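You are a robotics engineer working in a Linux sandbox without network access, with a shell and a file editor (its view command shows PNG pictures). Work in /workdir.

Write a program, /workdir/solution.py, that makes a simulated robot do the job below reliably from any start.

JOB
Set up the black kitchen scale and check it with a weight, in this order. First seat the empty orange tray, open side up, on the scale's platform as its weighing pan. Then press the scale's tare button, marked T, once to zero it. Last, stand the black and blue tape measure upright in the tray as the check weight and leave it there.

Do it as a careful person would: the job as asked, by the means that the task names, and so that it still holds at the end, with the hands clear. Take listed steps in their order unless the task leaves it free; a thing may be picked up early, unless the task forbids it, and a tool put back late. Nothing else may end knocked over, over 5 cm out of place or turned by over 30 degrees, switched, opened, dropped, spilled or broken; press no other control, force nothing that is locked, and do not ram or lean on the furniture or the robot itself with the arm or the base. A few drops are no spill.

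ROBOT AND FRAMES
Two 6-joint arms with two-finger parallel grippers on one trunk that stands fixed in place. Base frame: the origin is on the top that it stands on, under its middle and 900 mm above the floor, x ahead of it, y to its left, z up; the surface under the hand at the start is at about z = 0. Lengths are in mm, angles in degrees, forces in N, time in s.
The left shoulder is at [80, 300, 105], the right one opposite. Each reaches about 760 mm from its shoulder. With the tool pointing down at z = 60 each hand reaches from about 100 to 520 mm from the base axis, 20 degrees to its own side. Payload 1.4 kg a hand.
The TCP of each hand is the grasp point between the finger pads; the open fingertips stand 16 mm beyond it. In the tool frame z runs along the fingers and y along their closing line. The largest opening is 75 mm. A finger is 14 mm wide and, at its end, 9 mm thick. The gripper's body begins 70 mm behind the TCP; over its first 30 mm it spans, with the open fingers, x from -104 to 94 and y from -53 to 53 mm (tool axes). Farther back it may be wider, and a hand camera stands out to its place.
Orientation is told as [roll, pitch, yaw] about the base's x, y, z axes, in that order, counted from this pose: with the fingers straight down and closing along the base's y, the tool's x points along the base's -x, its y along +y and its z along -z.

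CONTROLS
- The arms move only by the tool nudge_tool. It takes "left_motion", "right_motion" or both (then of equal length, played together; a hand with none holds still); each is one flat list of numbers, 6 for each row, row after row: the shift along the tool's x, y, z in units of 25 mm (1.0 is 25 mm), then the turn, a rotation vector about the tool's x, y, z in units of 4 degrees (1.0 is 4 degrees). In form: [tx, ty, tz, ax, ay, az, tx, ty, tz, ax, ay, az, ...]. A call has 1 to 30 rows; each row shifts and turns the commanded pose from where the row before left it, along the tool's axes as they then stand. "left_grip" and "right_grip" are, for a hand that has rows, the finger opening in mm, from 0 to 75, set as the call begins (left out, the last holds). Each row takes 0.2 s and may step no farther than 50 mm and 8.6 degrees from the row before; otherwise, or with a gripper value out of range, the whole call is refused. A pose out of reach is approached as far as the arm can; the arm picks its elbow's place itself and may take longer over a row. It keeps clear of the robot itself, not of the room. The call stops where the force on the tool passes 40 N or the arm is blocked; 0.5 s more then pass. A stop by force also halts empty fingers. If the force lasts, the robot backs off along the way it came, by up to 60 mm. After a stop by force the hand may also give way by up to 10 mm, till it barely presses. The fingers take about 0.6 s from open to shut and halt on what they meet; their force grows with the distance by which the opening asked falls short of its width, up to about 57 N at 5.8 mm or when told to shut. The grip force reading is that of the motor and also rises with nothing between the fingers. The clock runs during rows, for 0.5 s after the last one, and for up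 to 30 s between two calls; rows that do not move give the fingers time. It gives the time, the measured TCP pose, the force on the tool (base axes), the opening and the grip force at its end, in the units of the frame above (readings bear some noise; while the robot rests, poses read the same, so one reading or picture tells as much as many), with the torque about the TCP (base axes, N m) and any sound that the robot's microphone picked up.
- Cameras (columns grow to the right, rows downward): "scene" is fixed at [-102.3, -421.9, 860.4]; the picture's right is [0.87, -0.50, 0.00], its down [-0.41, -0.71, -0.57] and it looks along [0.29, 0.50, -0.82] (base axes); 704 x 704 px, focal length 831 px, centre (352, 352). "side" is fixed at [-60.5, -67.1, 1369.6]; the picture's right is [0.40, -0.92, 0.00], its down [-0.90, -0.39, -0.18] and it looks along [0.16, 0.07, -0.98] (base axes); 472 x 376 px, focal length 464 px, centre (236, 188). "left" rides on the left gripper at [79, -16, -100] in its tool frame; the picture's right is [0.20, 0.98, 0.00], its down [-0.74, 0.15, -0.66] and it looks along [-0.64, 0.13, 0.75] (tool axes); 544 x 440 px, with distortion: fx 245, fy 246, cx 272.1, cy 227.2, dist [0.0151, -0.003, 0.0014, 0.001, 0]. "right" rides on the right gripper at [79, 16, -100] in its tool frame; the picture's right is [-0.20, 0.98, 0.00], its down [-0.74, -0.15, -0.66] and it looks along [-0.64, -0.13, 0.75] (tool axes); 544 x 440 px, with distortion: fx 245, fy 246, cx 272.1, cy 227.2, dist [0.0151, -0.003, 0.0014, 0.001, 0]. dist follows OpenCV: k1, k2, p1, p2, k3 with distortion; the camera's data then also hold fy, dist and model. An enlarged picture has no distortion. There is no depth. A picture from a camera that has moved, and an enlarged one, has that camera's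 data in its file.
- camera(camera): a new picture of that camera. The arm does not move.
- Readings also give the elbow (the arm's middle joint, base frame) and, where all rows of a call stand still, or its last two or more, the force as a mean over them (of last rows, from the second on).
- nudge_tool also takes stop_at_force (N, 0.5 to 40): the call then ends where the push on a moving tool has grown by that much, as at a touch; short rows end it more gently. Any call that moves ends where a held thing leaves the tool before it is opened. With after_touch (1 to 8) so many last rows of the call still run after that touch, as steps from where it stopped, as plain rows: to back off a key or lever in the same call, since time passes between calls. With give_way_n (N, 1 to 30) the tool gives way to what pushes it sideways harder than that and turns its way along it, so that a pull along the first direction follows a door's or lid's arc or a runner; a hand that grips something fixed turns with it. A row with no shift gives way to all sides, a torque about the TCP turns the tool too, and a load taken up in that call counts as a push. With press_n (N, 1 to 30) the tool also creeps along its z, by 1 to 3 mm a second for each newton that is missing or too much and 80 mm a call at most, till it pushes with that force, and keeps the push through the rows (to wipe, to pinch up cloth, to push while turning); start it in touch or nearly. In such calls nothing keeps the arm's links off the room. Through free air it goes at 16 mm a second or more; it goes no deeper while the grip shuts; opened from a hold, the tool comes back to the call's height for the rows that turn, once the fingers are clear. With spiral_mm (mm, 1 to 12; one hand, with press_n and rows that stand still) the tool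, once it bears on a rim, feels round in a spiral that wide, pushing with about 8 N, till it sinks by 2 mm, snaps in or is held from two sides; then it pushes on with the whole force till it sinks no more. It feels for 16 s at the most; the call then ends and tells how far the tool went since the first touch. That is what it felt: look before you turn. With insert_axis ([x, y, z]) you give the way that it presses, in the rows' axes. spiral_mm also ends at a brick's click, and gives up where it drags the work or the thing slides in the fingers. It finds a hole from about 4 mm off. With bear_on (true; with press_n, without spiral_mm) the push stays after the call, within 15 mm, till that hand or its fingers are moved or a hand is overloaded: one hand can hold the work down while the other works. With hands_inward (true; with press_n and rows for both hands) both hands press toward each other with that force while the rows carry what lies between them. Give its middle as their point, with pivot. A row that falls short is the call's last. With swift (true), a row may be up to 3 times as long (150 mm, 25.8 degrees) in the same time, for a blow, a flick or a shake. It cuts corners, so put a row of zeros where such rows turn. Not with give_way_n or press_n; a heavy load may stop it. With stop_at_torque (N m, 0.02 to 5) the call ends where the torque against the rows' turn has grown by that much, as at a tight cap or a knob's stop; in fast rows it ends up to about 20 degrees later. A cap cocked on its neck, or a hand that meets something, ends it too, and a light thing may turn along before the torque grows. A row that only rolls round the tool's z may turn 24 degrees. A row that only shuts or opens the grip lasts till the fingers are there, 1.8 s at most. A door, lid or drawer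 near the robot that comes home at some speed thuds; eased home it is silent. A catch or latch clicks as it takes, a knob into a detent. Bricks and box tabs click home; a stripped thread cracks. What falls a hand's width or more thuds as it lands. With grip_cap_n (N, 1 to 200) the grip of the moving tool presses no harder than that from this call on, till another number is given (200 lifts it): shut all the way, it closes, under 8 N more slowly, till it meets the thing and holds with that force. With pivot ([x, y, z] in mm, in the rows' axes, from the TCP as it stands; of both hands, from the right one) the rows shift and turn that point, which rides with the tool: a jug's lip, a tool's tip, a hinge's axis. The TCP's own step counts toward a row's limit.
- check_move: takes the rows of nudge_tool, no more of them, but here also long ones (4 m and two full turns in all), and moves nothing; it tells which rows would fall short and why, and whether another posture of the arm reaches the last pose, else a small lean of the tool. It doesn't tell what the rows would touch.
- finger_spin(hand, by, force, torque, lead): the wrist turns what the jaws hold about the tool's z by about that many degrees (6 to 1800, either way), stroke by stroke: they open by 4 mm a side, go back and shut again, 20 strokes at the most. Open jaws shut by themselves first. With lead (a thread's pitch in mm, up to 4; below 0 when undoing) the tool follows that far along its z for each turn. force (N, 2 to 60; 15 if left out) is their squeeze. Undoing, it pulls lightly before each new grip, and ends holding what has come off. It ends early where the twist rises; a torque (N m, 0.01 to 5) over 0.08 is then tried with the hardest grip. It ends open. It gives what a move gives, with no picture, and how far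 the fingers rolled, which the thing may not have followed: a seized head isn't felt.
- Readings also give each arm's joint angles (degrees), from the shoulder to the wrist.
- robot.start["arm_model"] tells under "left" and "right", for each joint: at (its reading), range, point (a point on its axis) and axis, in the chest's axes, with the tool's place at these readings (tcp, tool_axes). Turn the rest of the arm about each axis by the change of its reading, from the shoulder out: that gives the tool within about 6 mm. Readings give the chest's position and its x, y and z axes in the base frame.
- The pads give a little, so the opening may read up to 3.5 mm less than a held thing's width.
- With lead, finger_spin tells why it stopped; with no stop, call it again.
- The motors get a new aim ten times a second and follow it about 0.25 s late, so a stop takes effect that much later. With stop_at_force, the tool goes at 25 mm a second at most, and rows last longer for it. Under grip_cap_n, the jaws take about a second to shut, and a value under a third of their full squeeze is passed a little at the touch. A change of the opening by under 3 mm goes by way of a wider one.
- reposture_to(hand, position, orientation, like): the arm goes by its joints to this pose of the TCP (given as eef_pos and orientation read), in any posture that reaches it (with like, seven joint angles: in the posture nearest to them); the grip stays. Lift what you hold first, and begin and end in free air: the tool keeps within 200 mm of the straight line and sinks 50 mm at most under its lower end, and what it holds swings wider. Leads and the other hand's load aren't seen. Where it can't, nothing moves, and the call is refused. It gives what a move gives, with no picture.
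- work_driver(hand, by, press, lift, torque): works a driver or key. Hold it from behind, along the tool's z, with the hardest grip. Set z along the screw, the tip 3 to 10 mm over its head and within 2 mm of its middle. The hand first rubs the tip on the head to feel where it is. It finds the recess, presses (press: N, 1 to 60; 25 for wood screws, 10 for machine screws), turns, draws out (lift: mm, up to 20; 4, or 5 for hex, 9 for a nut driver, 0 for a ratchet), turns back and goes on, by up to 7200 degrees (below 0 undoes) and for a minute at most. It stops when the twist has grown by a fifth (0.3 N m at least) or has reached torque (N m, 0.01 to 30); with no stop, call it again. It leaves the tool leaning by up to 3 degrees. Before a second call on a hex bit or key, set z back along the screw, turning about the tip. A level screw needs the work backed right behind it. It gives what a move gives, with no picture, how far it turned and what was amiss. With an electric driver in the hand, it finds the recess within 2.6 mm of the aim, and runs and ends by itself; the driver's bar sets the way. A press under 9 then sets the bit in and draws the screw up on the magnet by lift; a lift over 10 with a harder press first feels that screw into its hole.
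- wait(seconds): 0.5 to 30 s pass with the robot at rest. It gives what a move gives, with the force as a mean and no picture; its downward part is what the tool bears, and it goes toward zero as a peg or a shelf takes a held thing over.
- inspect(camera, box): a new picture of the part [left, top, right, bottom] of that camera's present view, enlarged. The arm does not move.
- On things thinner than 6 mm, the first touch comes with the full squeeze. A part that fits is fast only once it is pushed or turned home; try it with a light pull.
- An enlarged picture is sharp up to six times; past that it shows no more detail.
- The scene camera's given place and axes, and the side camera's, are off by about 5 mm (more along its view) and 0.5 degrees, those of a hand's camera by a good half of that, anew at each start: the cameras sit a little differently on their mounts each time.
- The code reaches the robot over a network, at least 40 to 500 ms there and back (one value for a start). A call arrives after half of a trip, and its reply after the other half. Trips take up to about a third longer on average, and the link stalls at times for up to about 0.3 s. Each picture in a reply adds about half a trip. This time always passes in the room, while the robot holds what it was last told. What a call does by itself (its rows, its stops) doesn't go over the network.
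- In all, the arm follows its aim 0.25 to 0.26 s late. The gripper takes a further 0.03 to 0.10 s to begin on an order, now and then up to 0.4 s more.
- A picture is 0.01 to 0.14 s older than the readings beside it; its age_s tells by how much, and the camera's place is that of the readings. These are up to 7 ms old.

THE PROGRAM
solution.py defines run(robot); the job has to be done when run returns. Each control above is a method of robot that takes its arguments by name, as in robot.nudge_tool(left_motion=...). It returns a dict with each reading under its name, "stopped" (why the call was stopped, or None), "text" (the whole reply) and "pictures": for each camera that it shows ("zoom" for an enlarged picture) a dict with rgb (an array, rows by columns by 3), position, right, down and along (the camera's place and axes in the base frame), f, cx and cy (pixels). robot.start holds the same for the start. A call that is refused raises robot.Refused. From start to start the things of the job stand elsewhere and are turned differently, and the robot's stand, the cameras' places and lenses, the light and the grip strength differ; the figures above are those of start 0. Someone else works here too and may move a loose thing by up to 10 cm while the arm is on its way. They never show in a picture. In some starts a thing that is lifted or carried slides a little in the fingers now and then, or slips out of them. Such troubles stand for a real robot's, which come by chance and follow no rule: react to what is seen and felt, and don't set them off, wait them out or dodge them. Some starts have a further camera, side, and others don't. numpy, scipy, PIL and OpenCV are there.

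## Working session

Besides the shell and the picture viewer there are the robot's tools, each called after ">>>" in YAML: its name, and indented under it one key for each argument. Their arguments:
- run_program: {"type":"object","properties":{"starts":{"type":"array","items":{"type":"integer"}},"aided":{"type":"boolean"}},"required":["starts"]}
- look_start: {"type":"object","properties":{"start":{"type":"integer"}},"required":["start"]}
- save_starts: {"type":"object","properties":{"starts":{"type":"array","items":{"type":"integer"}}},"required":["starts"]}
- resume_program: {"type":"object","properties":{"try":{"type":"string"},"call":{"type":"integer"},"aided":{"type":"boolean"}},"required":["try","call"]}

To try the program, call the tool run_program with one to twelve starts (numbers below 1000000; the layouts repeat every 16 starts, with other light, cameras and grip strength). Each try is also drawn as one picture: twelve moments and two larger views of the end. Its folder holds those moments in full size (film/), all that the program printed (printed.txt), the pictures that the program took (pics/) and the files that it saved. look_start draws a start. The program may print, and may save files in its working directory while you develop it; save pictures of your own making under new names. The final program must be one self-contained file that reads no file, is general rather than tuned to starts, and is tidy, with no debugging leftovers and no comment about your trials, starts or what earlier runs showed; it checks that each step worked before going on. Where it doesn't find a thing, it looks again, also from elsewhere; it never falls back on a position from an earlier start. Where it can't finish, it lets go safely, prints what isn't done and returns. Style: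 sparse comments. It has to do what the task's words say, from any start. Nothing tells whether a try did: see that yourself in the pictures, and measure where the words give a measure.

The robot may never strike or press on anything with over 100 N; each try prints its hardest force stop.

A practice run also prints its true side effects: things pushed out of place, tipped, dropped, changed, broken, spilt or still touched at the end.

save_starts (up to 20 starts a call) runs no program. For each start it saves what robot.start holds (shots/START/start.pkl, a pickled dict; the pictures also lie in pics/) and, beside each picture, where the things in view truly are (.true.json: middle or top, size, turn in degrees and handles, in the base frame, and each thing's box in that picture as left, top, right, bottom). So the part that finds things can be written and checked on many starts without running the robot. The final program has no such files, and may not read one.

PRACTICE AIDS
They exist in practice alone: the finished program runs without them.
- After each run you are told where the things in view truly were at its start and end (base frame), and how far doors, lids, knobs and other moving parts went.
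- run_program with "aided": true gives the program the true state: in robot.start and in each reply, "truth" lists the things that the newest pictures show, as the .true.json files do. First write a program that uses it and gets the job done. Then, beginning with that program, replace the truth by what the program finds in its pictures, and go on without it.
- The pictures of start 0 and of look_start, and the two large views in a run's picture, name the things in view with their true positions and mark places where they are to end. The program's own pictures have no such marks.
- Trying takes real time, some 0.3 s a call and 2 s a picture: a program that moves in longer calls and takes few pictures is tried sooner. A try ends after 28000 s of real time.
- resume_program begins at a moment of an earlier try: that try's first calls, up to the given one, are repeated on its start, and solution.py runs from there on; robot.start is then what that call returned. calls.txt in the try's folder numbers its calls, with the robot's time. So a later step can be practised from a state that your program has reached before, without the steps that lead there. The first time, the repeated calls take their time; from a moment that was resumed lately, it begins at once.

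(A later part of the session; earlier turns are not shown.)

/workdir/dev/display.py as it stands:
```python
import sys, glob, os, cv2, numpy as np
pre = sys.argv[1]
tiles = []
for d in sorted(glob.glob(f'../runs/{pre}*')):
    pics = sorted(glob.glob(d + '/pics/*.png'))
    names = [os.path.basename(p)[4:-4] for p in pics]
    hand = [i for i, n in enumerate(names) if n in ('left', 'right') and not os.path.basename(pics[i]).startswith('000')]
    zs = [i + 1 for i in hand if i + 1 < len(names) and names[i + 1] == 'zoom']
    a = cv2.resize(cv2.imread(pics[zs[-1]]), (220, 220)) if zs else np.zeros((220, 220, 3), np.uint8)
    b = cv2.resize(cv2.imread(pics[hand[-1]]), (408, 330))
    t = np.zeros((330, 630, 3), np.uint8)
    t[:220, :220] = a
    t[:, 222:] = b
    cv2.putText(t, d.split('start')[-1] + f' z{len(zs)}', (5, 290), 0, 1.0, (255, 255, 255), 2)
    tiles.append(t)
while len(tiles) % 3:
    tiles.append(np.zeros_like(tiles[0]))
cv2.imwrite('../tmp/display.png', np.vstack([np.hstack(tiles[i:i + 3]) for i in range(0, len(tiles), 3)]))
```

View /workdir/tmp/display.png

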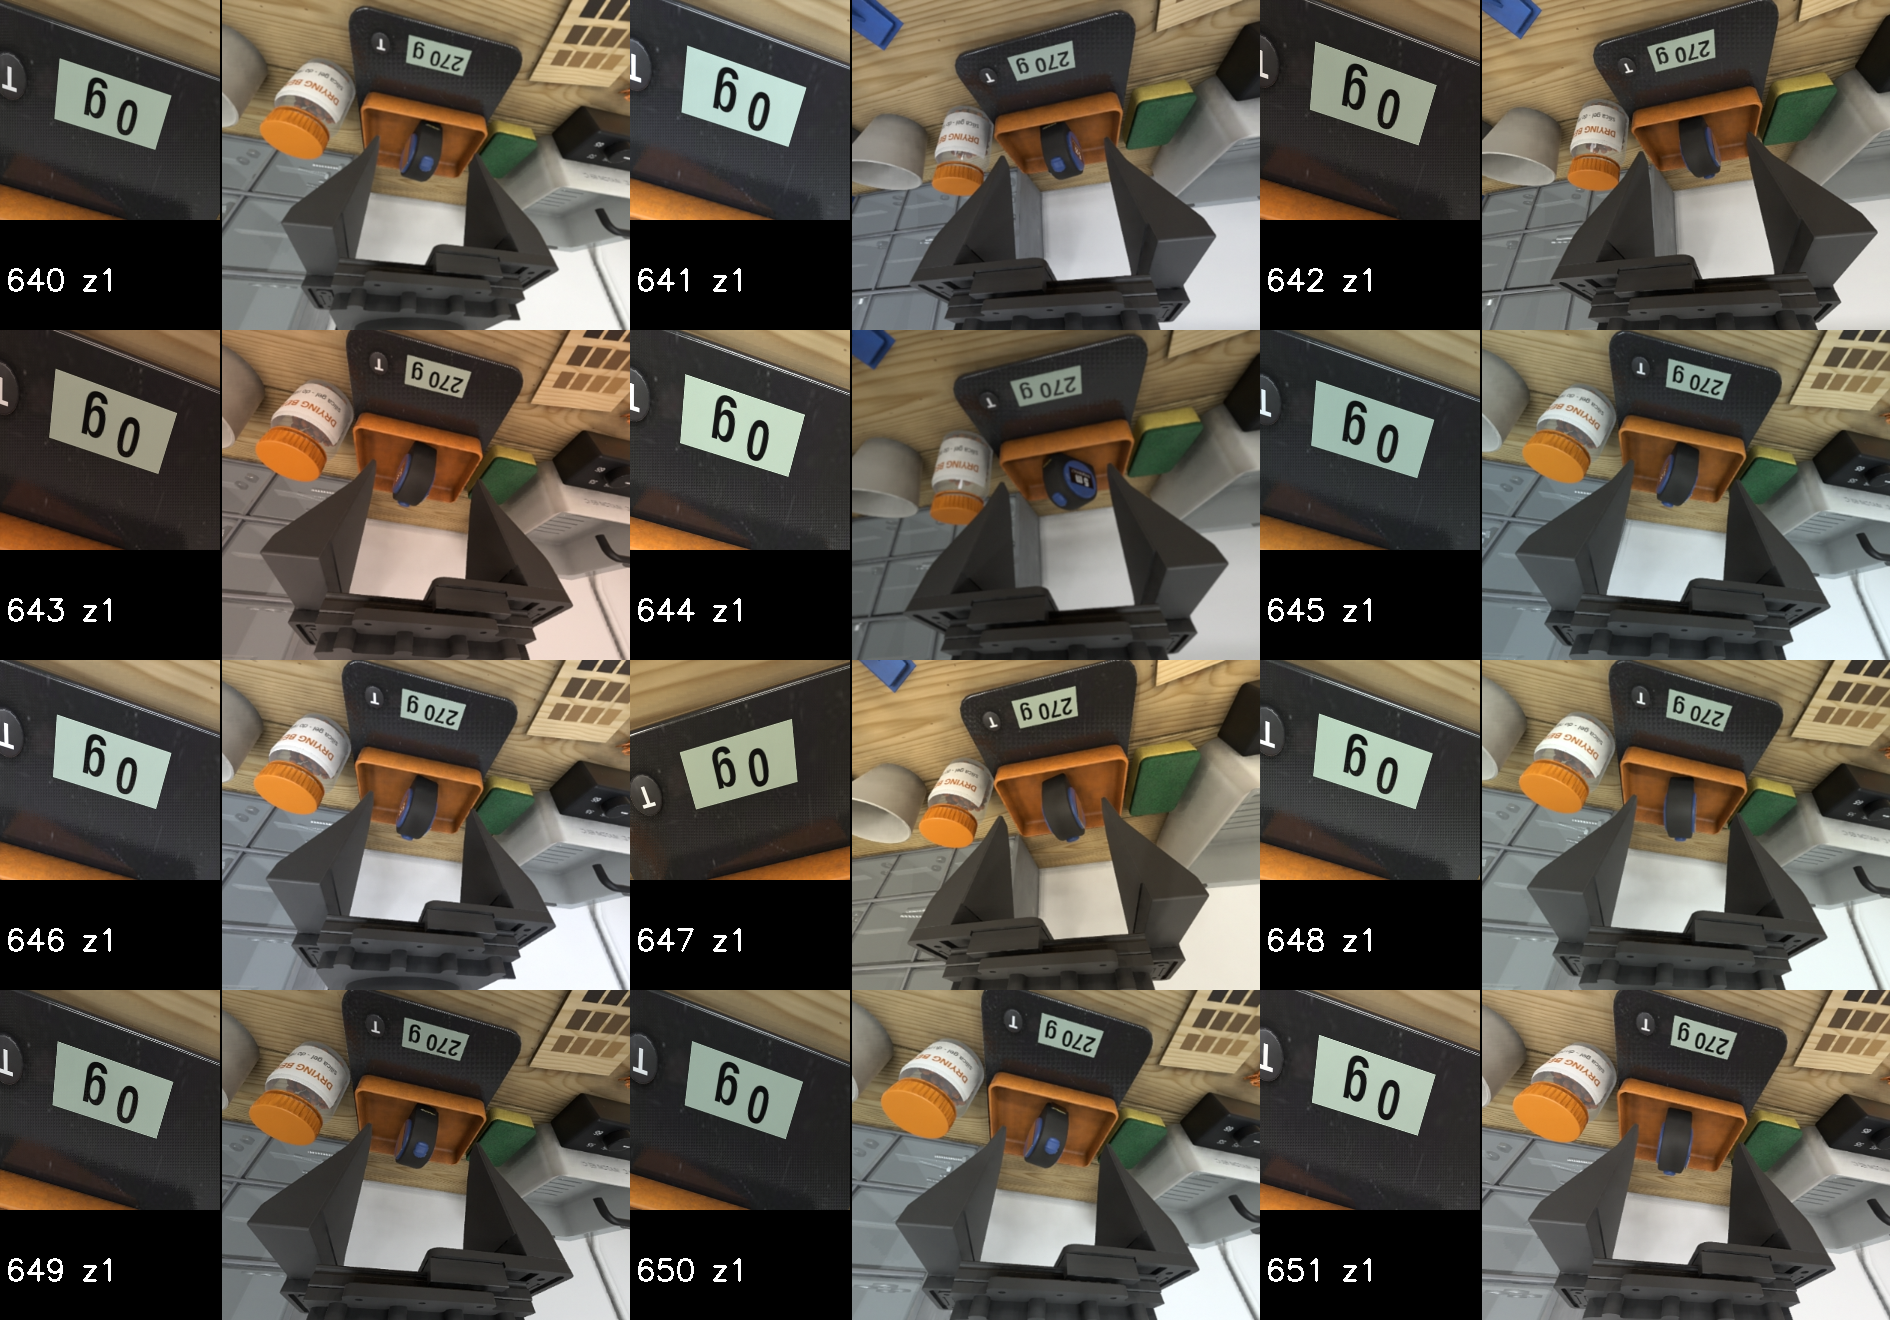

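>>> run_program:
  starts: [652,653,654,655,656,657,658,659,660,661,662,663]

```text
start 652: the program ran to its end; ended at 335 s after 117 calls; force stops 0; side effects: none; picture: runs/054_start652/film.png
truly, at the start (base frame, mm): printed tray middle [240.0, 159.0, 15.0], turned 0.0 degrees; kitchen scale pan top [498.0, 120.0, 18.0], turned -90.0 degrees; kitchen scale tare button middle [394.0, 65.0, 19.0], slid to -0.0 (shut 0.0, open 2.0); tape measure middle [25.0, 124.0, 33.0], turned -41.0 degrees; dryer heat dial middle [432.0, 350.0, 57.0], turned to 0.0 degrees (shut 0.0, open 180.0); failed print middle [370.0, 353.0, 9.0], turned -90.0 degrees; scorched coaster middle [350.0, 265.0, 3.0], turned -82.0 degrees; cleaning cloth middle [298.0, -272.0, 1.0]; sponge middle [510.0, 248.0, 16.0]; glue stick cap middle [230.0, 280.0, 79.0], turned -90.0 degrees; glass cleaner bottle middle [480.0, -320.0, 112.0], turned 110.0 degrees; glue stick middle [230.0, 280.0, 39.0], turned -90.0 degrees; glass cleaner bottle trigger middle [490.0, -349.0, 180.0], turned to -0.0 degrees (shut 0.0, open 20.0); dryer start button middle [435.0, 480.0, 53.0], slid to -0.0 (shut 0.0, open 2.0); spool dryer middle [559.0, 410.0, 46.0], turned -90.0 degrees; printed cube middle [270.0, -135.0, 10.0], turned 95.0 degrees
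truly, at the end (base frame, mm): printed tray middle [500.0, 122.0, 33.0], turned -90.0 degrees; kitchen scale pan top [498.0, 120.0, 18.0], turned -90.0 degrees; kitchen scale tare button middle [394.0, 65.0, 19.0], slid to -0.0 (shut 0.0, open 2.0); tape measure middle [500.0, 122.0, 55.0], turned 90.0 degrees; pair of laser goggles middle [299.0, 464.0, 25.0], turned -86.0 degrees; glue stick cap middle [230.0, 280.0, 79.0], turned -90.0 degrees; clip lever middle [201.0, 337.0, 10.0], turned to -0.0 degrees (shut 0.0, open 35.0); binder clip middle [201.0, 334.0, 5.0], turned 10.0 degrees; glue stick middle [230.0, 280.0, 39.0], turned -90.0 degrees; failed print middle [370.0, 353.0, 9.0], turned -90.0 degrees; dryer start button middle [435.0, 480.0, 53.0], slid to -0.0 (shut 0.0, open 2.0); clip lever middle [387.0, 549.0, 10.0], turned to -0.0 degrees (shut 0.0, open 35.0); binder clip middle [384.0, 547.0, 5.0], turned -60.0 degrees; dryer heat dial middle [432.0, 350.0, 57.0], turned to 0.0 degrees (shut 0.0, open 180.0); cleaning cloth middle [298.0, -272.0, 1.0]; scorched coaster middle [350.0, 267.0, 3.0], turned -83.0 degrees
truly, parts that move: kitchen scale tare button slides from 0 (shut) to 2 (open) mm: -0 at the start, -0 to -0 on the way, -0 at the end; dryer heat dial turns from 0 (shut) to 180 (open) degrees: 0 at the start, 0 to 0 on the way, 0 at the end; glass cleaner bottle trigger turns from 0 (shut) to 20 (open) degrees: -0 at the start, -0 to -0 on the way, -0 at the end; dryer start button slides from 0 (shut) to 2 (open) mm: -0 at the start, -0 to -0 on the way, -0 at the end; clip lever turns from 0 (shut) to 35 (open) degrees: -0 at the start, -0 to -0 on the way, -0 at the end; clip lever turns from 0 (shut) to 35 (open) degrees: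 -0 at the start, -0 to -0 on the way, -0 at the end; clip lever turns from 0 (shut) to 35 (open) degrees: -0 at the start, -0 to -0 on the way, -0 at the end; dryer lid turns from 0 (shut) to 100 (open) degrees: -0 at the start, -0 to -0 on the way, -0 at the end
Setback: the tape measure slipped out of the fingers.
Setback: the tape measure slipped out of the fingers.
Done.

start 653: the program ran to its end; ended at 178 s after 71 calls; force stops 0; side effects: none; picture: runs/054_start653/film.png
truly, at the start (base frame, mm): printed tray middle [240.0, 109.0, 15.0], turned 0.0 degrees; kitchen scale pan top [498.0, 70.0, 18.0], turned -90.0 degrees; kitchen scale tare button middle [394.0, 15.0, 19.0], slid to -0.0 (shut 0.0, open 2.0); tape measure middle [81.0, -111.0, 33.0], turned 0.0 degrees; dryer heat dial middle [432.0, 300.0, 57.0], turned to 0.0 degrees (shut 0.0, open 180.0); failed print middle [370.0, 303.0, 9.0], turned -90.0 degrees; printed knob middle [350.0, -175.0, 13.0], turned 132.0 degrees; printed block middle [450.0, -250.0, 18.0], turned -90.0 degrees; printed cup middle [450.0, -150.0, 38.0], turned -90.0 degrees; scorched coaster middle [350.0, 215.0, 3.0], turned -82.0 degrees; dryer start button middle [435.0, 430.0, 53.0], slid to -0.0 (shut 0.0, open 2.0); glass cleaner bottle middle [480.0, -370.0, 112.0], turned 110.0 degrees; printed cube middle [270.0, -185.0, 10.0], turned 95.0 degrees; sponge middle [510.0, 198.0, 16.0]; spool dryer middle [559.0, 360.0, 46.0], turned -90.0 degrees; glue stick cap middle [230.0, 230.0, 79.0], turned -90.0 degrees
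truly, at the end (base frame, mm): printed tray middle [502.0, 72.0, 33.0], turned -91.0 degrees; kitchen scale pan top [498.0, 70.0, 18.0], turned -90.0 degrees; kitchen scale tare button middle [394.0, 15.0, 19.0], slid to -0.0 (shut 0.0, open 2.0); tape measure middle [504.0, 73.0, 55.0], turned -16.0 degrees; pair of laser goggles middle [299.0, 414.0, 25.0], turned -86.0 degrees; plywood coaster middle [225.0, 530.0, 3.0], turned -87.0 degrees; engraver mains cord middle [322.0, 611.0, 21.0]; cleaning cloth middle [298.0, -322.0, 1.0]; clip lever middle [201.0, 287.0, 10.0], turned to -0.0 degrees (shut 0.0, open 35.0); binder clip middle [201.0, 284.0, 5.0], turned 10.0 degrees; glue stick cap middle [230.0, 230.0, 79.0], turned -90.0 degrees; engraver power switch middle [237.0, 705.0, 52.0], turned to -12.0 degrees (shut -12.0, open 12.0); clip lever middle [387.0, 499.0, 10.0], turned to -0.0 degrees (shut 0.0, open 35.0); binder clip middle [384.0, 497.0, 5.0], turned -60.0 degrees; dryer start button middle [435.0, 430.0, 53.0], slid to -0.0 (shut 0.0, open 2.0); glue stick middle [230.0, 230.0, 39.0], turned -90.0 degrees
truly, parts that move: kitchen scale tare button slides from 0 (shut) to 2 (open) mm: -0 at the start, -0 to -0 on the way, -0 at the end; dryer heat dial turns from 0 (shut) to 180 (open) degrees: 0 at the start, 0 to 0 on the way, 0 at the end; dryer start button slides from 0 (shut) to 2 (open) mm: -0 at the start, -0 to -0 on the way, -0 at the end; glass cleaner bottle trigger turns from 0 (shut) to 20 (open) degrees: -0 at the start, -0 to -0 on the way, -0 at the end; clip lever turns from 0 (shut) to 35 (open) degrees: -0 at the start, -0 to -0 on the way, -0 at the end; engraver power switch turns from -12 (shut) to 12 (open) degrees: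 -12 at the start, -12 to -12 on the way, -12 at the end; clip lever turns from 0 (shut) to 35 (open) degrees: -0 at the start, -0 to -0 on the way, -0 at the end; clip lever turns from 0 (shut) to 35 (open) degrees: -0 at the start, -0 to -0 on the way, -0 at the end
Done.

start 654: the program ran to its end; ended at 264 s after 101 calls; force stops 0; side effects: none; picture: runs/054_start654/film.png
truly, at the start (base frame, mm): printed tray middle [190.0, 59.0, 15.0], turned 0.0 degrees; kitchen scale pan top [448.0, 20.0, 18.0], turned -90.0 degrees; kitchen scale tare button middle [344.0, -35.0, 19.0], slid to -0.0 (shut 0.0, open 2.0); tape measure middle [17.0, -113.0, 33.0], turned 73.0 degrees; dryer heat dial middle [382.0, 250.0, 57.0], turned to 0.0 degrees (shut 0.0, open 180.0); printed cup middle [400.0, -200.0, 38.0], turned -90.0 degrees; dryer start button middle [385.0, 380.0, 53.0], slid to -0.0 (shut 0.0, open 2.0); lid middle [410.0, -100.0, 94.0], turned -90.0 degrees; printed block middle [400.0, -300.0, 18.0], turned -90.0 degrees; dryer lid middle [533.0, 310.0, 98.0], turned to -0.0 degrees (shut 0.0, open 100.0); printed knob middle [300.0, -225.0, 13.0], turned 132.0 degrees; spool dryer middle [509.0, 310.0, 46.0], turned -90.0 degrees; bead jar middle [410.0, -100.0, 49.0], turned -90.0 degrees; failed print middle [320.0, 253.0, 9.0], turned -90.0 degrees; bolt middle [576.0, -262.0, 119.0], turned -83.0 degrees; sponge middle [460.0, 148.0, 16.0]
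truly, at the end (base frame, mm): printed tray middle [456.0, 28.0, 33.0], turned -90.0 degrees; kitchen scale pan top [448.0, 20.0, 18.0], turned -90.0 degrees; kitchen scale tare button middle [344.0, -35.0, 19.0], slid to -0.0 (shut 0.0, open 2.0); tape measure middle [453.0, 33.0, 55.0], turned 15.0 degrees; plywood coaster middle [175.0, 480.0, 3.0], turned -87.0 degrees; pair of laser goggles middle [249.0, 364.0, 25.0], turned -86.0 degrees; engraver mains cord middle [272.0, 561.0, 21.0]; cleaning cloth middle [248.0, -372.0, 1.0]; engraver power switch middle [187.0, 655.0, 52.0], turned to -12.0 degrees (shut -12.0, open 12.0); glass cleaner bottle trigger middle [440.0, -449.0, 180.0], turned to -0.0 degrees (shut 0.0, open 20.0); clip lever middle [337.0, 449.0, 10.0], turned to -0.0 degrees (shut 0.0, open 35.0); binder clip middle [334.0, 447.0, 5.0], turned -60.0 degrees; glass cleaner bottle middle [430.0, -420.0, 112.0], turned 110.0 degrees; dryer start button middle [385.0, 380.0, 53.0], slid to -0.0 (shut 0.0, open 2.0); engraver start button middle [188.0, 720.0, 53.0], slid to -0.0 (shut 0.0, open 2.0); engraver plug middle [420.0, 548.0, 48.0], turned -90.0 degrees
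truly, parts that move: kitchen scale tare button slides from 0 (shut) to 2 (open) mm: -0 at the start, -0 to -0 on the way, -0 at the end; dryer heat dial turns from 0 (shut) to 180 (open) degrees: 0 at the start, 0 to 0 on the way, 0 at the end; dryer start button slides from 0 (shut) to 2 (open) mm: -0 at the start, -0 to -0 on the way, -0 at the end; dryer lid turns from 0 (shut) to 100 (open) degrees: -0 at the start, -0 to -0 on the way, -0 at the end; engraver power switch turns from -12 (shut) to 12 (open) degrees: -12 at the start, -12 to -12 on the way, -12 at the end; clip lever turns from 0 (shut) to 35 (open) degrees: -0 at the start, -0 to -0 on the way, -0 at the end; engraver start button slides from 0 (shut) to 2 (open) mm: -0 at the start, -0 to -0 on the way, -0 at the end; middle left small parts cabinet drawer slides from 0 (shut) to 125 (open) mm: 0 at the start, 0 to 0 on the way, 0 at the end
Setback: the tape measure slipped out of the fingers.
Done.

start 655: the program ran to its end; ended at 210 s after 79 calls; force stops 0; side effects: none; picture: runs/054_start655/film.png
truly, at the start (base frame, mm): printed tray middle [240.0, 59.0, 15.0], turned 0.0 degrees; kitchen scale pan top [498.0, 20.0, 18.0], turned -90.0 degrees; kitchen scale tare button middle [394.0, -35.0, 19.0], slid to -0.0 (shut 0.0, open 2.0); tape measure middle [10.0, -120.0, 33.0], turned -180.0 degrees; dryer heat dial middle [432.0, 250.0, 57.0], turned to 0.0 degrees (shut 0.0, open 180.0); dryer start button middle [435.0, 380.0, 53.0], slid to -0.0 (shut 0.0, open 2.0); printed block middle [450.0, -300.0, 18.0], turned -90.0 degrees; failed print middle [370.0, 253.0, 9.0], turned -90.0 degrees; printed knob middle [350.0, -225.0, 13.0], turned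 132.0 degrees; glass cleaner bottle middle [480.0, -420.0, 112.0], turned 110.0 degrees; printed cup middle [450.0, -200.0, 38.0], turned -90.0 degrees; spool dryer middle [559.0, 310.0, 46.0], turned -90.0 degrees; cleaning cloth middle [298.0, -372.0, 1.0]; glass cleaner bottle trigger middle [490.0, -449.0, 180.0], turned to -0.0 degrees (shut 0.0, open 20.0); pair of laser goggles middle [299.0, 364.0, 25.0], turned -86.0 degrees; scorched coaster middle [350.0, 165.0, 3.0], turned -82.0 degrees
truly, at the end (base frame, mm): printed tray middle [504.0, 17.0, 33.0], turned -90.0 degrees; kitchen scale pan top [498.0, 20.0, 18.0], turned -90.0 degrees; kitchen scale tare button middle [394.0, -35.0, 19.0], slid to -0.0 (shut 0.0, open 2.0); tape measure middle [512.0, 18.0, 55.0], turned -16.0 degrees; plywood coaster middle [225.0, 480.0, 3.0], turned -87.0 degrees; pair of laser goggles middle [299.0, 364.0, 25.0], turned -86.0 degrees; engraver power switch middle [237.0, 655.0, 52.0], turned to -12.0 degrees (shut -12.0, open 12.0); engraver mains cord middle [322.0, 561.0, 21.0]; cleaning cloth middle [298.0, -372.0, 1.0]; clip lever middle [387.0, 449.0, 10.0], turned to -0.0 degrees (shut 0.0, open 35.0); binder clip middle [384.0, 447.0, 5.0], turned -60.0 degrees; clip lever middle [201.0, 237.0, 10.0], turned to -0.0 degrees (shut 0.0, open 35.0); dryer start button middle [435.0, 380.0, 53.0], slid to -0.0 (shut 0.0, open 2.0); binder clip middle [201.0, 234.0, 5.0], turned 10.0 degrees; printed cube middle [210.0, -235.0, 10.0], turned 58.0 degrees; glue stick cap middle [230.0, 180.0, 79.0], turned -90.0 degrees
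truly, parts that move: kitchen scale tare button slides from 0 (shut) to 2 (open) mm: -0 at the start, -0 to -0 on the way, -0 at the end; dryer heat dial turns from 0 (shut) to 180 (open) degrees: 0 at the start, 0 to 0 on the way, 0 at the end; dryer start button slides from 0 (shut) to 2 (open) mm: -0 at the start, -0 to -0 on the way, -0 at the end; glass cleaner bottle trigger turns from 0 (shut) to 20 (open) degrees: -0 at the start, -0 to -0 on the way, -0 at the end; engraver power switch turns from -12 (shut) to 12 (open) degrees: -12 at the start, -12 to -12 on the way, -12 at the end; clip lever turns from 0 (shut) to 35 (open) degrees: -0 at the start, -0 to -0 on the way, -0 at the end; clip lever turns from 0 (shut) to 35 (open) degrees: -0 at the start, -0 to -0 on the way, -0 at the end; dryer lid turns from 0 (shut) to 100 (open) degrees: -0 at the start, -0 to -0 on the way, -0 at the end
Done.

start 656: the program ran to its end; ended at 168 s after 72 calls; force stops 0; side effects: none; picture: runs/054_start656/film.png
truly, at the start (base frame, mm): printed tray middle [219.0, 134.0, 15.0], turned 7.0 degrees; kitchen scale pan top [498.0, 70.0, 18.0], turned -90.0 degrees; kitchen scale tare button middle [394.0, 15.0, 19.0], slid to -0.0 (shut 0.0, open 2.0); tape measure middle [60.0, -126.0, 33.0], turned 47.0 degrees; dryer heat dial middle [432.0, 300.0, 57.0], turned to 0.0 degrees (shut 0.0, open 180.0); failed print middle [370.0, 303.0, 9.0], turned -90.0 degrees; printed knob middle [350.0, -175.0, 13.0], turned 132.0 degrees; printed block middle [450.0, -250.0, 18.0], turned -90.0 degrees; printed cup middle [450.0, -150.0, 38.0], turned -90.0 degrees; scorched coaster middle [350.0, 215.0, 3.0], turned -82.0 degrees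; dryer start button middle [435.0, 430.0, 53.0], slid to -0.0 (shut 0.0, open 2.0); printed cube middle [270.0, -185.0, 10.0], turned 95.0 degrees; glass cleaner bottle middle [480.0, -370.0, 112.0], turned 110.0 degrees; sponge middle [510.0, 198.0, 16.0]; spool dryer middle [559.0, 360.0, 46.0], turned -90.0 degrees; glue stick cap middle [230.0, 230.0, 79.0], turned -90.0 degrees
truly, at the end (base frame, mm): printed tray middle [500.0, 74.0, 33.0], turned -90.0 degrees; kitchen scale pan top [498.0, 70.0, 18.0], turned -90.0 degrees; kitchen scale tare button middle [394.0, 15.0, 19.0], slid to -0.0 (shut 0.0, open 2.0); tape measure middle [505.0, 78.0, 55.0], turned 165.0 degrees; pair of laser goggles middle [299.0, 414.0, 25.0], turned -86.0 degrees; plywood coaster middle [225.0, 530.0, 3.0], turned -87.0 degrees; clip lever middle [201.0, 287.0, 10.0], turned to -0.0 degrees (shut 0.0, open 35.0); glue stick cap middle [230.0, 230.0, 79.0], turned -90.0 degrees; binder clip middle [201.0, 284.0, 5.0], turned 10.0 degrees; cleaning cloth middle [298.0, -322.0, 1.0]; engraver mains cord middle [322.0, 611.0, 21.0]; clip lever middle [387.0, 499.0, 10.0], turned to -0.0 degrees (shut 0.0, open 35.0); glue stick middle [230.0, 230.0, 39.0], turned -90.0 degrees; binder clip middle [384.0, 497.0, 5.0], turned -60.0 degrees; dryer start button middle [435.0, 430.0, 53.0], slid to -0.0 (shut 0.0, open 2.0); glass cleaner bottle trigger middle [490.0, -399.0, 180.0], turned to -0.0 degrees (shut 0.0, open 20.0)
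truly, parts that move: kitchen scale tare button slides from 0 (shut) to 2 (open) mm: -0 at the start, -0 to -0 on the way, -0 at the end; dryer heat dial turns from 0 (shut) to 180 (open) degrees: 0 at the start, 0 to 0 on the way, 0 at the end; dryer start button slides from 0 (shut) to 2 (open) mm: -0 at the start, -0 to -0 on the way, -0 at the end; glass cleaner bottle trigger turns from 0 (shut) to 20 (open) degrees: -0 at the start, -0 to -0 on the way, -0 at the end; clip lever turns from 0 (shut) to 35 (open) degrees: -0 at the start, -0 to -0 on the way, -0 at the end; clip lever turns from 0 (shut) to 35 (open) degrees: -0 at the start, -0 to -0 on the way, -0 at the end; clip lever turns from 0 (shut) to 35 (open) degrees: -0 at the start, -0 to -0 on the way, -0 at the end; dryer lid turns from 0 (shut) to 100 (open) degrees: -0 at the start, -0 to -0 on the way, -0 at the end
Done.

start 657: the program ran to its end; ended at 243 s after 99 calls; force stops 0; side effects: none; picture: runs/054_start657/film.png
truly, at the start (base frame, mm): printed tray middle [240.0, 59.0, 15.0], turned 0.0 degrees; kitchen scale pan top [498.0, 20.0, 18.0], turned -90.0 degrees; kitchen scale tare button middle [394.0, -35.0, 19.0], slid to -0.0 (shut 0.0, open 2.0); tape measure middle [82.0, -82.0, 33.0], turned -35.0 degrees; dryer heat dial middle [432.0, 250.0, 57.0], turned to 0.0 degrees (shut 0.0, open 180.0); dryer start button middle [435.0, 380.0, 53.0], slid to -0.0 (shut 0.0, open 2.0); printed block middle [450.0, -300.0, 18.0], turned -90.0 degrees; failed print middle [370.0, 253.0, 9.0], turned -90.0 degrees; printed knob middle [350.0, -225.0, 13.0], turned 132.0 degrees; printed cup middle [450.0, -200.0, 38.0], turned -90.0 degrees;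 glass cleaner bottle middle [480.0, -420.0, 112.0], turned 110.0 degrees; spool dryer middle [559.0, 310.0, 46.0], turned -90.0 degrees; cleaning cloth middle [298.0, -372.0, 1.0]; glass cleaner bottle trigger middle [490.0, -449.0, 180.0], turned to -0.0 degrees (shut 0.0, open 20.0); printed cube middle [270.0, -235.0, 10.0], turned 95.0 degrees; pair of laser goggles middle [299.0, 364.0, 25.0], turned -86.0 degrees
truly, at the end (base frame, mm): printed tray middle [500.0, 18.0, 33.0], turned -90.0 degrees; kitchen scale pan top [498.0, 20.0, 18.0], turned -90.0 degrees; kitchen scale tare button middle [394.0, -35.0, 19.0], slid to -0.0 (shut 0.0, open 2.0); tape measure middle [502.0, 22.0, 55.0], turned -165.0 degrees; plywood coaster middle [225.0, 480.0, 3.0], turned -87.0 degrees; pair of laser goggles middle [299.0, 364.0, 25.0], turned -86.0 degrees; engraver mains cord middle [322.0, 561.0, 21.0]; cleaning cloth middle [298.0, -372.0, 1.0]; clip lever middle [387.0, 449.0, 10.0], turned to -0.0 degrees (shut 0.0, open 35.0); binder clip middle [384.0, 447.0, 5.0], turned -60.0 degrees; clip lever middle [201.0, 237.0, 10.0], turned to -0.0 degrees (shut 0.0, open 35.0); engraver start button middle [238.0, 720.0, 53.0], slid to -0.0 (shut 0.0, open 2.0); binder clip middle [201.0, 234.0, 5.0], turned 10.0 degrees; dryer start button middle [435.0, 380.0, 53.0], slid to -0.0 (shut 0.0, open 2.0); glue stick cap middle [230.0, 180.0, 79.0], turned -90.0 degrees; glass cleaner bottle trigger middle [490.0, -449.0, 180.0], turned to -0.0 degrees (shut 0.0, open 20.0)
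truly, parts that move: kitchen scale tare button slides from 0 (shut) to 2 (open) mm: -0 at the start, -0 to -0 on the way, -0 at the end; dryer heat dial turns from 0 (shut) to 180 (open) degrees: 0 at the start, 0 to 0 on the way, 0 at the end; dryer start button slides from 0 (shut) to 2 (open) mm: -0 at the start, -0 to -0 on the way, -0 at the end; glass cleaner bottle trigger turns from 0 (shut) to 20 (open) degrees: -0 at the start, -0 to -0 on the way, -0 at the end; clip lever turns from 0 (shut) to 35 (open) degrees: -0 at the start, -0 to -0 on the way, -0 at the end; engraver start button slides from 0 (shut) to 2 (open) mm: -0 at the start, -0 to -0 on the way, -0 at the end; clip lever turns from 0 (shut) to 35 (open) degrees: -0 at the start, -0 to -0 on the way, -0 at the end; dryer lid turns from 0 (shut) to 100 (open) degrees: -0 at the start, -0 to -0 on the way, -0 at the end
Setback: the tape measure slipped out of the fingers.
Done.

start 658: the program ran to its end; ended at 178 s after 73 calls; force stops 0; side effects: none; picture: runs/054_start658/film.png
truly, at the start (base frame, mm): printed tray middle [240.0, 59.0, 15.0], turned 0.0 degrees; kitchen scale pan top [498.0, 20.0, 18.0], turned -90.0 degrees; kitchen scale tare button middle [394.0, -35.0, 19.0], slid to -0.0 (shut 0.0, open 2.0); tape measure middle [102.0, 60.0, 33.0], turned 151.0 degrees; dryer heat dial middle [432.0, 250.0, 57.0], turned to 0.0 degrees (shut 0.0, open 180.0); dryer start button middle [435.0, 380.0, 53.0], slid to -0.0 (shut 0.0, open 2.0); printed block middle [450.0, -300.0, 18.0], turned -90.0 degrees; failed print middle [370.0, 253.0, 9.0], turned -90.0 degrees; printed knob middle [350.0, -225.0, 13.0], turned 132.0 degrees; glass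 cleaner bottle middle [480.0, -420.0, 112.0], turned 110.0 degrees; printed cup middle [450.0, -200.0, 38.0], turned -90.0 degrees; spool dryer middle [559.0, 310.0, 46.0], turned -90.0 degrees; cleaning cloth middle [298.0, -372.0, 1.0]; pair of laser goggles middle [299.0, 364.0, 25.0], turned -86.0 degrees; glass cleaner bottle trigger middle [490.0, -449.0, 180.0], turned to -0.0 degrees (shut 0.0, open 20.0); scorched coaster middle [350.0, 165.0, 3.0], turned -82.0 degrees
truly, at the end (base frame, mm): printed tray middle [500.0, 23.0, 33.0], turned -90.0 degrees; kitchen scale pan top [498.0, 20.0, 18.0], turned -90.0 degrees; kitchen scale tare button middle [394.0, -35.0, 19.0], slid to -0.0 (shut 0.0, open 2.0); tape measure middle [504.0, 23.0, 55.0], turned 30.0 degrees; plywood coaster middle [225.0, 480.0, 3.0], turned -87.0 degrees; pair of laser goggles middle [299.0, 364.0, 25.0], turned -86.0 degrees; engraver mains cord middle [322.0, 561.0, 21.0]; cleaning cloth middle [298.0, -372.0, 1.0]; clip lever middle [387.0, 449.0, 10.0], turned to -0.0 degrees (shut 0.0, open 35.0); clip lever middle [201.0, 237.0, 10.0], turned to -0.0 degrees (shut 0.0, open 35.0); printed cube middle [210.0, -235.0, 10.0], turned 58.0 degrees; glue stick cap middle [230.0, 180.0, 79.0], turned -90.0 degrees; glass cleaner bottle trigger middle [490.0, -449.0, 180.0], turned to -0.0 degrees (shut 0.0, open 20.0); printed cube middle [270.0, -235.0, 10.0], turned 95.0 degrees; glass cleaner bottle middle [480.0, -420.0, 112.0], turned 110.0 degrees; glue stick middle [230.0, 180.0, 39.0], turned -90.0 degrees
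truly, parts that move: kitchen scale tare button slides from 0 (shut) to 2 (open) mm: -0 at the start, -0 to -0 on the way, -0 at the end; dryer heat dial turns from 0 (shut) to 180 (open) degrees: 0 at the start, 0 to 0 on the way, 0 at the end; dryer start button slides from 0 (shut) to 2 (open) mm: -0 at the start, -0 to -0 on the way, -0 at the end; glass cleaner bottle trigger turns from 0 (shut) to 20 (open) degrees: -0 at the start, -0 to -0 on the way, -0 at the end; clip lever turns from 0 (shut) to 35 (open) degrees: -0 at the start, -0 to -0 on the way, -0 at the end; clip lever turns from 0 (shut) to 35 (open) degrees: -0 at the start, -0 to -0 on the way, -0 at the end; dryer lid turns from 0 (shut) to 100 (open) degrees: -0 at the start, -0 to -0 on the way, -0 at the end; clip lever turns from 0 (shut) to 35 (open) degrees: -0 at the start, -0 to -0 on the way, -0 at the end
Done.

start 659: the program ran to its end; ended at 200 s after 81 calls; force stops 0; side effects: none; picture: runs/054_start659/film.png
truly, at the start (base frame, mm): printed tray middle [240.0, 109.0, 15.0], turned 0.0 degrees; kitchen scale pan top [498.0, 70.0, 18.0], turned -90.0 degrees; kitchen scale tare button middle [394.0, 15.0, 19.0], slid to -0.0 (shut 0.0, open 2.0); tape measure middle [121.0, -117.0, 33.0], turned -158.0 degrees; dryer heat dial middle [432.0, 300.0, 57.0], turned to 0.0 degrees (shut 0.0, open 180.0); failed print middle [370.0, 303.0, 9.0], turned -90.0 degrees; printed knob middle [350.0, -175.0, 13.0], turned 132.0 degrees; printed block middle [450.0, -250.0, 18.0], turned -90.0 degrees; printed cup middle [450.0, -150.0, 38.0], turned -90.0 degrees; dryer start button middle [435.0, 430.0, 53.0], slid to -0.0 (shut 0.0, open 2.0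); scorched coaster middle [350.0, 215.0, 3.0], turned -82.0 degrees; printed cube middle [270.0, -185.0, 10.0], turned 95.0 degrees; glass cleaner bottle middle [480.0, -370.0, 112.0], turned 110.0 degrees; lid middle [460.0, -50.0, 94.0], turned -90.0 degrees; glue stick cap middle [230.0, 230.0, 79.0], turned -90.0 degrees; sponge middle [510.0, 198.0, 16.0]
truly, at the end (base frame, mm): printed tray middle [500.0, 73.0, 33.0], turned -90.0 degrees; kitchen scale pan top [498.0, 70.0, 18.0], turned -90.0 degrees; kitchen scale tare button middle [394.0, 15.0, 19.0], slid to -0.0 (shut 0.0, open 2.0); tape measure middle [503.0, 73.0, 55.0], turned -16.0 degrees; pair of laser goggles middle [299.0, 414.0, 25.0], turned -86.0 degrees; plywood coaster middle [225.0, 530.0, 3.0], turned -87.0 degrees; clip lever middle [201.0, 287.0, 10.0], turned to -0.0 degrees (shut 0.0, open 35.0); engraver mains cord middle [322.0, 611.0, 21.0]; binder clip middle [201.0, 284.0, 5.0], turned 10.0 degrees; glue stick cap middle [230.0, 230.0, 79.0], turned -90.0 degrees; cleaning cloth middle [298.0, -322.0, 1.0]; clip lever middle [387.0, 499.0, 10.0], turned to -0.0 degrees (shut 0.0, open 35.0); glue stick middle [230.0, 230.0, 39.0], turned -90.0 degrees; glass cleaner bottle trigger middle [490.0, -399.0, 180.0], turned to -0.0 degrees (shut 0.0, open 20.0); failed print middle [370.0, 303.0, 9.0], turned -90.0 degrees; dryer heat dial middle [432.0, 300.0, 57.0], turned to 0.0 degrees (shut 0.0, open 180.0)
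truly, parts that move: kitchen scale tare button slides from 0 (shut) to 2 (open) mm: -0 at the start, -0 to -0 on the way, -0 at the end; dryer heat dial turns from 0 (shut) to 180 (open) degrees: 0 at the start, 0 to 0 on the way, 0 at the end; dryer start button slides from 0 (shut) to 2 (open) mm: -0 at the start, -0 to -0 on the way, -0 at the end; glass cleaner bottle trigger turns from 0 (shut) to 20 (open) degrees: -0 at the start, -0 to -0 on the way, -0 at the end; clip lever turns from 0 (shut) to 35 (open) degrees: -0 at the start, -0 to -0 on the way, -0 at the end; engraver power switch turns from -12 (shut) to 12 (open) degrees: -12 at the start, -12 to -12 on the way, -12 at the end; clip lever turns from 0 (shut) to 35 (open) degrees: -0 at the start, -0 to -0 on the way, -0 at the end; clip lever turns from 0 (shut) to 35 (open) degrees: -0 at the start, -0 to -0 on the way, -0 at the end
Done.

start 660: the program ran to its end; ended at 194 s after 79 calls; force stops 0; side effects: none; picture: runs/054_start660/film.png
truly, at the start (base frame, mm): printed tray middle [190.0, 109.0, 15.0], turned 0.0 degrees; kitchen scale pan top [448.0, 70.0, 18.0], turned -90.0 degrees; kitchen scale tare button middle [344.0, 15.0, 19.0], slid to -0.0 (shut 0.0, open 2.0); tape measure middle [26.0, -139.0, 33.0], turned -18.0 degrees; dryer heat dial middle [382.0, 300.0, 57.0], turned to 0.0 degrees (shut 0.0, open 180.0); printed block middle [400.0, -250.0, 18.0], turned -90.0 degrees; printed cup middle [400.0, -150.0, 38.0], turned -90.0 degrees; failed print middle [320.0, 303.0, 9.0], turned -90.0 degrees; printed knob middle [300.0, -175.0, 13.0], turned 132.0 degrees; glass cleaner bottle middle [430.0, -370.0, 112.0], turned 110.0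 degrees; dryer lid middle [533.0, 360.0, 98.0], turned to -0.0 degrees (shut 0.0, open 100.0); dryer start button middle [385.0, 430.0, 53.0], slid to -0.0 (shut 0.0, open 2.0); spool dryer middle [509.0, 360.0, 46.0], turned -90.0 degrees; sponge middle [460.0, 198.0, 16.0]; lid middle [410.0, -50.0, 94.0], turned -90.0 degrees; scorched coaster middle [300.0, 215.0, 3.0], turned -82.0 degrees
truly, at the end (base frame, mm): printed tray middle [448.0, 75.0, 33.0], turned -90.0 degrees; kitchen scale pan top [448.0, 70.0, 18.0], turned -90.0 degrees; kitchen scale tare button middle [344.0, 15.0, 19.0], slid to -0.0 (shut 0.0, open 2.0); tape measure middle [456.0, 75.0, 55.0], turned -133.0 degrees; pair of laser goggles middle [249.0, 414.0, 25.0], turned -86.0 degrees; plywood coaster middle [175.0, 530.0, 3.0], turned -87.0 degrees; engraver mains cord middle [272.0, 611.0, 21.0]; clip lever middle [337.0, 499.0, 10.0], turned to -0.0 degrees (shut 0.0, open 35.0); cleaning cloth middle [248.0, -322.0, 1.0]; binder clip middle [334.0, 497.0, 5.0], turned -60.0 degrees; dryer start button middle [385.0, 430.0, 53.0], slid to -0.0 (shut 0.0, open 2.0); glass cleaner bottle trigger middle [440.0, -399.0, 180.0], turned to -0.0 degrees (shut 0.0, open 20.0); clip lever middle [151.0, 287.0, 10.0], turned to -0.0 degrees (shut 0.0, open 35.0); glue stick cap middle [180.0, 230.0, 79.0], turned -90.0 degrees; binder clip middle [151.0, 284.0, 5.0], turned 10.0 degrees; glass cleaner bottle middle [430.0, -370.0, 112.0], turned 110.0 degrees
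truly, parts that move: kitchen scale tare button slides from 0 (shut) to 2 (open) mm: -0 at the start, -0 to -0 on the way, -0 at the end; dryer heat dial turns from 0 (shut) to 180 (open) degrees: 0 at the start, 0 to 0 on the way, 0 at the end; dryer lid turns from 0 (shut) to 100 (open) degrees: -0 at the start, -0 to -0 on the way, -0 at the end; dryer start button slides from 0 (shut) to 2 (open) mm: -0 at the start, -0 to -0 on the way, -0 at the end; glass cleaner bottle trigger turns from 0 (shut) to 20 (open) degrees: -0 at the start, -0 to -0 on the way, -0 at the end; clip lever turns from 0 (shut) to 35 (open) degrees: -0 at the start, -0 to -0 on the way, -0 at the end; clip lever turns from 0 (shut) to 35 (open) degrees: -0 at the start, -0 to -0 on the way, -0 at the end; engraver power switch turns from -12 (shut) to 12 (open) degrees: -12 at the start, -12 to -12 on the way, -12 at the end
Done.

start 661: the program ran to its end; ended at 209 s after 81 calls; force stops 0; side effects: none; picture: runs/054_start661/film.png
truly, at the start (base frame, mm): printed tray middle [240.0, 109.0, 15.0], turned 0.0 degrees; kitchen scale pan top [498.0, 70.0, 18.0], turned -90.0 degrees; kitchen scale tare button middle [394.0, 15.0, 19.0], slid to -0.0 (shut 0.0, open 2.0); tape measure middle [72.0, -76.0, 33.0], turned -18.0 degrees; dryer heat dial middle [432.0, 300.0, 57.0], turned to 0.0 degrees (shut 0.0, open 180.0); failed print middle [370.0, 303.0, 9.0], turned -90.0 degrees; printed knob middle [350.0, -175.0, 13.0], turned 132.0 degrees; printed block middle [450.0, -250.0, 18.0], turned -90.0 degrees; printed cup middle [450.0, -150.0, 38.0], turned -90.0 degrees; dryer start button middle [435.0, 430.0, 53.0], slid to -0.0 (shut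 0.0, open 2.0); scorched coaster middle [350.0, 215.0, 3.0], turned -82.0 degrees; glass cleaner bottle middle [480.0, -370.0, 112.0], turned 110.0 degrees; printed cube middle [270.0, -185.0, 10.0], turned 95.0 degrees; spool dryer middle [559.0, 360.0, 46.0], turned -90.0 degrees; sponge middle [510.0, 198.0, 16.0]; cleaning cloth middle [298.0, -322.0, 1.0]
truly, at the end (base frame, mm): printed tray middle [499.0, 70.0, 33.0], turned -90.0 degrees; kitchen scale tare button middle [394.0, 15.0, 19.0], slid to -0.0 (shut 0.0, open 2.0); tape measure middle [499.0, 68.0, 55.0], turned -16.0 degrees; pair of laser goggles middle [299.0, 414.0, 25.0], turned -86.0 degrees; plywood coaster middle [225.0, 530.0, 3.0], turned -87.0 degrees; clip lever middle [201.0, 287.0, 10.0], turned to -0.0 degrees (shut 0.0, open 35.0); binder clip middle [201.0, 284.0, 5.0], turned 10.0 degrees; glue stick cap middle [230.0, 230.0, 79.0], turned -90.0 degrees; cleaning cloth middle [298.0, -322.0, 1.0]; engraver mains cord middle [322.0, 611.0, 21.0]; glue stick middle [230.0, 230.0, 39.0], turned -90.0 degrees; glass cleaner bottle trigger middle [490.0, -399.0, 180.0], turned to -0.0 degrees (shut 0.0, open 20.0); failed print middle [370.0, 303.0, 9.0], turned -90.0 degrees; glass cleaner bottle middle [480.0, -370.0, 112.0], turned 110.0 degrees; printed cube middle [210.0, -185.0, 10.0], turned 58.0 degrees; dryer heat dial middle [432.0, 300.0, 57.0], turned to 0.0 degrees (shut 0.0, open 180.0)
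truly, parts that move: kitchen scale tare button slides from 0 (shut) to 2 (open) mm: -0 at the start, -0 to -0 on the way, -0 at the end; dryer heat dial turns from 0 (shut) to 180 (open) degrees: 0 at the start, 0 to 0 on the way, 0 at the end; dryer start button slides from 0 (shut) to 2 (open) mm: -0 at the start, -0 to -0 on the way, -0 at the end; glass cleaner bottle trigger turns from 0 (shut) to 20 (open) degrees: -0 at the start, -0 to -0 on the way, -0 at the end; clip lever turns from 0 (shut) to 35 (open) degrees: -0 at the start, -0 to -0 on the way, -0 at the end; engraver power switch turns from -12 (shut) to 12 (open) degrees: -12 at the start, -12 to -12 on the way, -12 at the end; clip lever turns from 0 (shut) to 35 (open) degrees: -0 at the start, -0 to -0 on the way, -0 at the end; clip lever turns from 0 (shut) to 35 (open) degrees: -0 at the start, -0 to -0 on the way, -0 at the end
Done.

start 662: the program ran to its end; ended at 193 s after 74 calls; force stops 0; side effects: none; picture: runs/054_start662/film.png
truly, at the start (base frame, mm): printed tray middle [240.0, 109.0, 15.0], turned 0.0 degrees; kitchen scale pan top [498.0, 70.0, 18.0], turned -90.0 degrees; kitchen scale tare button middle [394.0, 15.0, 19.0], slid to -0.0 (shut 0.0, open 2.0); tape measure middle [71.0, -109.0, 33.0], turned -177.0 degrees; dryer heat dial middle [432.0, 300.0, 57.0], turned to 0.0 degrees (shut 0.0, open 180.0); failed print middle [370.0, 303.0, 9.0], turned -90.0 degrees; printed knob middle [350.0, -175.0, 13.0], turned 132.0 degrees; printed block middle [450.0, -250.0, 18.0], turned -90.0 degrees; printed cup middle [450.0, -150.0, 38.0], turned -90.0 degrees; dryer start button middle [435.0, 430.0, 53.0], slid to -0.0 (shut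 0.0, open 2.0); scorched coaster middle [350.0, 215.0, 3.0], turned -82.0 degrees; printed cube middle [270.0, -185.0, 10.0], turned 95.0 degrees; glass cleaner bottle middle [480.0, -370.0, 112.0], turned 110.0 degrees; lid middle [460.0, -50.0, 94.0], turned -90.0 degrees; glue stick cap middle [230.0, 230.0, 79.0], turned -90.0 degrees; cleaning cloth middle [298.0, -322.0, 1.0]
truly, at the end (base frame, mm): printed tray middle [502.0, 73.0, 33.0], turned -90.0 degrees; kitchen scale pan top [498.0, 70.0, 18.0], turned -90.0 degrees; kitchen scale tare button middle [394.0, 15.0, 19.0], slid to -0.0 (shut 0.0, open 2.0); tape measure middle [509.0, 72.0, 55.0], turned -15.0 degrees; pair of laser goggles middle [299.0, 414.0, 25.0], turned -86.0 degrees; plywood coaster middle [225.0, 530.0, 3.0], turned -87.0 degrees; engraver mains cord middle [322.0, 611.0, 21.0]; clip lever middle [201.0, 287.0, 10.0], turned to -0.0 degrees (shut 0.0, open 35.0); engraver power switch middle [237.0, 705.0, 52.0], turned to -12.0 degrees (shut -12.0, open 12.0); binder clip middle [201.0, 284.0, 5.0], turned 10.0 degrees; glue stick cap middle [230.0, 230.0, 79.0], turned -90.0 degrees; cleaning cloth middle [298.0, -322.0, 1.0]; clip lever middle [387.0, 499.0, 10.0], turned to -0.0 degrees (shut 0.0, open 35.0); binder clip middle [384.0, 497.0, 5.0], turned -60.0 degrees; glue stick middle [230.0, 230.0, 39.0], turned -90.0 degrees; dryer start button middle [435.0, 430.0, 53.0], slid to -0.0 (shut 0.0, open 2.0)
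truly, parts that move: kitchen scale tare button slides from 0 (shut) to 2 (open) mm: -0 at the start, -0 to -0 on the way, -0 at the end; dryer heat dial turns from 0 (shut) to 180 (open) degrees: 0 at the start, 0 to 0 on the way, 0 at the end; dryer start button slides from 0 (shut) to 2 (open) mm: -0 at the start, -0 to -0 on the way, -0 at the end; glass cleaner bottle trigger turns from 0 (shut) to 20 (open) degrees: -0 at the start, -0 to -0 on the way, -0 at the end; clip lever turns from 0 (shut) to 35 (open) degrees: -0 at the start, -0 to -0 on the way, -0 at the end; engraver power switch turns from -12 (shut) to 12 (open) degrees: -12 at the start, -12 to -12 on the way, -12 at the end; clip lever turns from 0 (shut) to 35 (open) degrees: -0 at the start, -0 to -0 on the way, -0 at the end; clip lever turns from 0 (shut) to 35 (open) degrees: -0 at the start, -0 to -0 on the way, -0 at the end
Done.

start 663: the program ran to its end; ended at 188 s after 68 calls; force stops 0; side effects: none; picture: runs/054_start663/film.png
truly, at the start (base frame, mm): printed tray middle [212.0, -369.0, 15.0], turned -177.0 degrees; kitchen scale pan top [498.0, -430.0, 18.0], turned -90.0 degrees; kitchen scale tare button middle [394.0, -485.0, 19.0], slid to -0.0 (shut 0.0, open 2.0); tape measure middle [-10.0, -550.0, 33.0], turned 166.0 degrees; engraver start button middle [238.0, 270.0, 53.0], slid to -0.0 (shut 0.0, open 2.0); printed bracket middle [220.0, -545.0, 20.0], turned -16.0 degrees; laser head middle [441.0, 265.0, 147.0], slid to -0.0 (shut 0.0, open 310.0); engraver power switch middle [237.0, 205.0, 52.0], turned to -12.0 degrees (shut -12.0, open 12.0); printed gear middle [220.0, -475.0, 4.0], turned -90.0 degrees; sanding block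 middle [240.0, -620.0, 15.0], turned -10.0 degrees; printed cube middle [210.0, -685.0, 10.0], turned 58.0 degrees; printed gear middle [295.0, -490.0, 4.0], turned -53.0 degrees; printed bracket middle [325.0, -565.0, 20.0], turned 21.0 degrees; engraver gantry middle [452.0, 436.0, 117.0], slid to -0.0 (shut -80.0, open 110.0); printed cube middle [270.0, -685.0, 10.0], turned 95.0 degrees; engraver mains cord middle [322.0, 111.0, 21.0]
truly, at the end (base frame, mm): printed tray middle [497.0, -427.0, 33.0], turned 90.0 degrees; kitchen scale pan top [498.0, -430.0, 18.0], turned -90.0 degrees; kitchen scale tare button middle [394.0, -485.0, 19.0], slid to -0.0 (shut 0.0, open 2.0); tape measure middle [500.0, -425.0, 55.0], turned -15.0 degrees; printed gear middle [220.0, -475.0, 4.0], turned -90.0 degrees; printed bracket middle [220.0, -545.0, 20.0], turned -16.0 degrees; printed gear middle [295.0, -490.0, 4.0], turned -53.0 degrees; glue stick cap middle [230.0, -270.0, 79.0], turned -90.0 degrees; sanding block middle [240.0, -620.0, 15.0], turned -10.0 degrees; engraver start button middle [238.0, 270.0, 53.0], slid to -0.0 (shut 0.0, open 2.0); printed bracket middle [325.0, -565.0, 20.0], turned 21.0 degrees; glue stick middle [230.0, -270.0, 39.0], turned -90.0 degrees; engraver gantry middle [452.0, 436.0, 117.0], slid to -0.0 (shut -80.0, open 110.0); printed cube middle [210.0, -685.0, 10.0], turned 58.0 degrees; printed cube middle [270.0, -685.0, 10.0], turned 95.0 degrees; engraver power switch middle [237.0, 205.0, 52.0], turned to -12.0 degrees (shut -12.0, open 12.0)
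truly, parts that move: kitchen scale tare button slides from 0 (shut) to 2 (open) mm: -0 at the start, -0 to -0 on the way, -0 at the end; engraver start button slides from 0 (shut) to 2 (open) mm: -0 at the start, -0 to -0 on the way, -0 at the end; laser head slides from 0 (shut) to 310 (open) mm: -0 at the start, -0 to -0 on the way, -0 at the end; engraver power switch turns from -12 (shut) to 12 (open) degrees: -12 at the start, -12 to -12 on the way, -12 at the end; engraver gantry slides from -80 (shut) to 110 (open) mm: -0 at the start, -0 to -0 on the way, -0 at the end; dryer heat dial turns from 0 (shut) to 180 (open) degrees: 0 at the start, 0 to 0 on the way, 0 at the end; clip lever turns from 0 (shut) to 35 (open) degrees: -0 at the start, -0 to -0 on the way, -0 at the end; middle left small parts cabinet drawer slides from 0 (shut) to 125 (open) mm: 0 at the start, 0 to 0 on the way, 0 at the end
Done.
```

```bash
cd /workdir/dev; python3 display.py 054_; for d in ../runs/054_*; do echo $d $(cat $d/printed.txt); done
```

```text
../runs/054_start652 Setback: the tape measure slipped out of the fingers. Setback: the tape measure slipped out of the fingers. Done.
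../runs/054_start653 Done.
../runs/054_start654 Setback: the tape measure slipped out of the fingers. Done.
../runs/054_start655 Done.
../runs/054_start656 Done.
../runs/054_start657 Setback: the tape measure slipped out of the fingers. Done.
../runs/054_start658 Done.
../runs/054_start659 Done.
../runs/054_start660 Done.
../runs/054_start661 Done.
../runs/054_start662 Done.
../runs/054_start663 Done.
```

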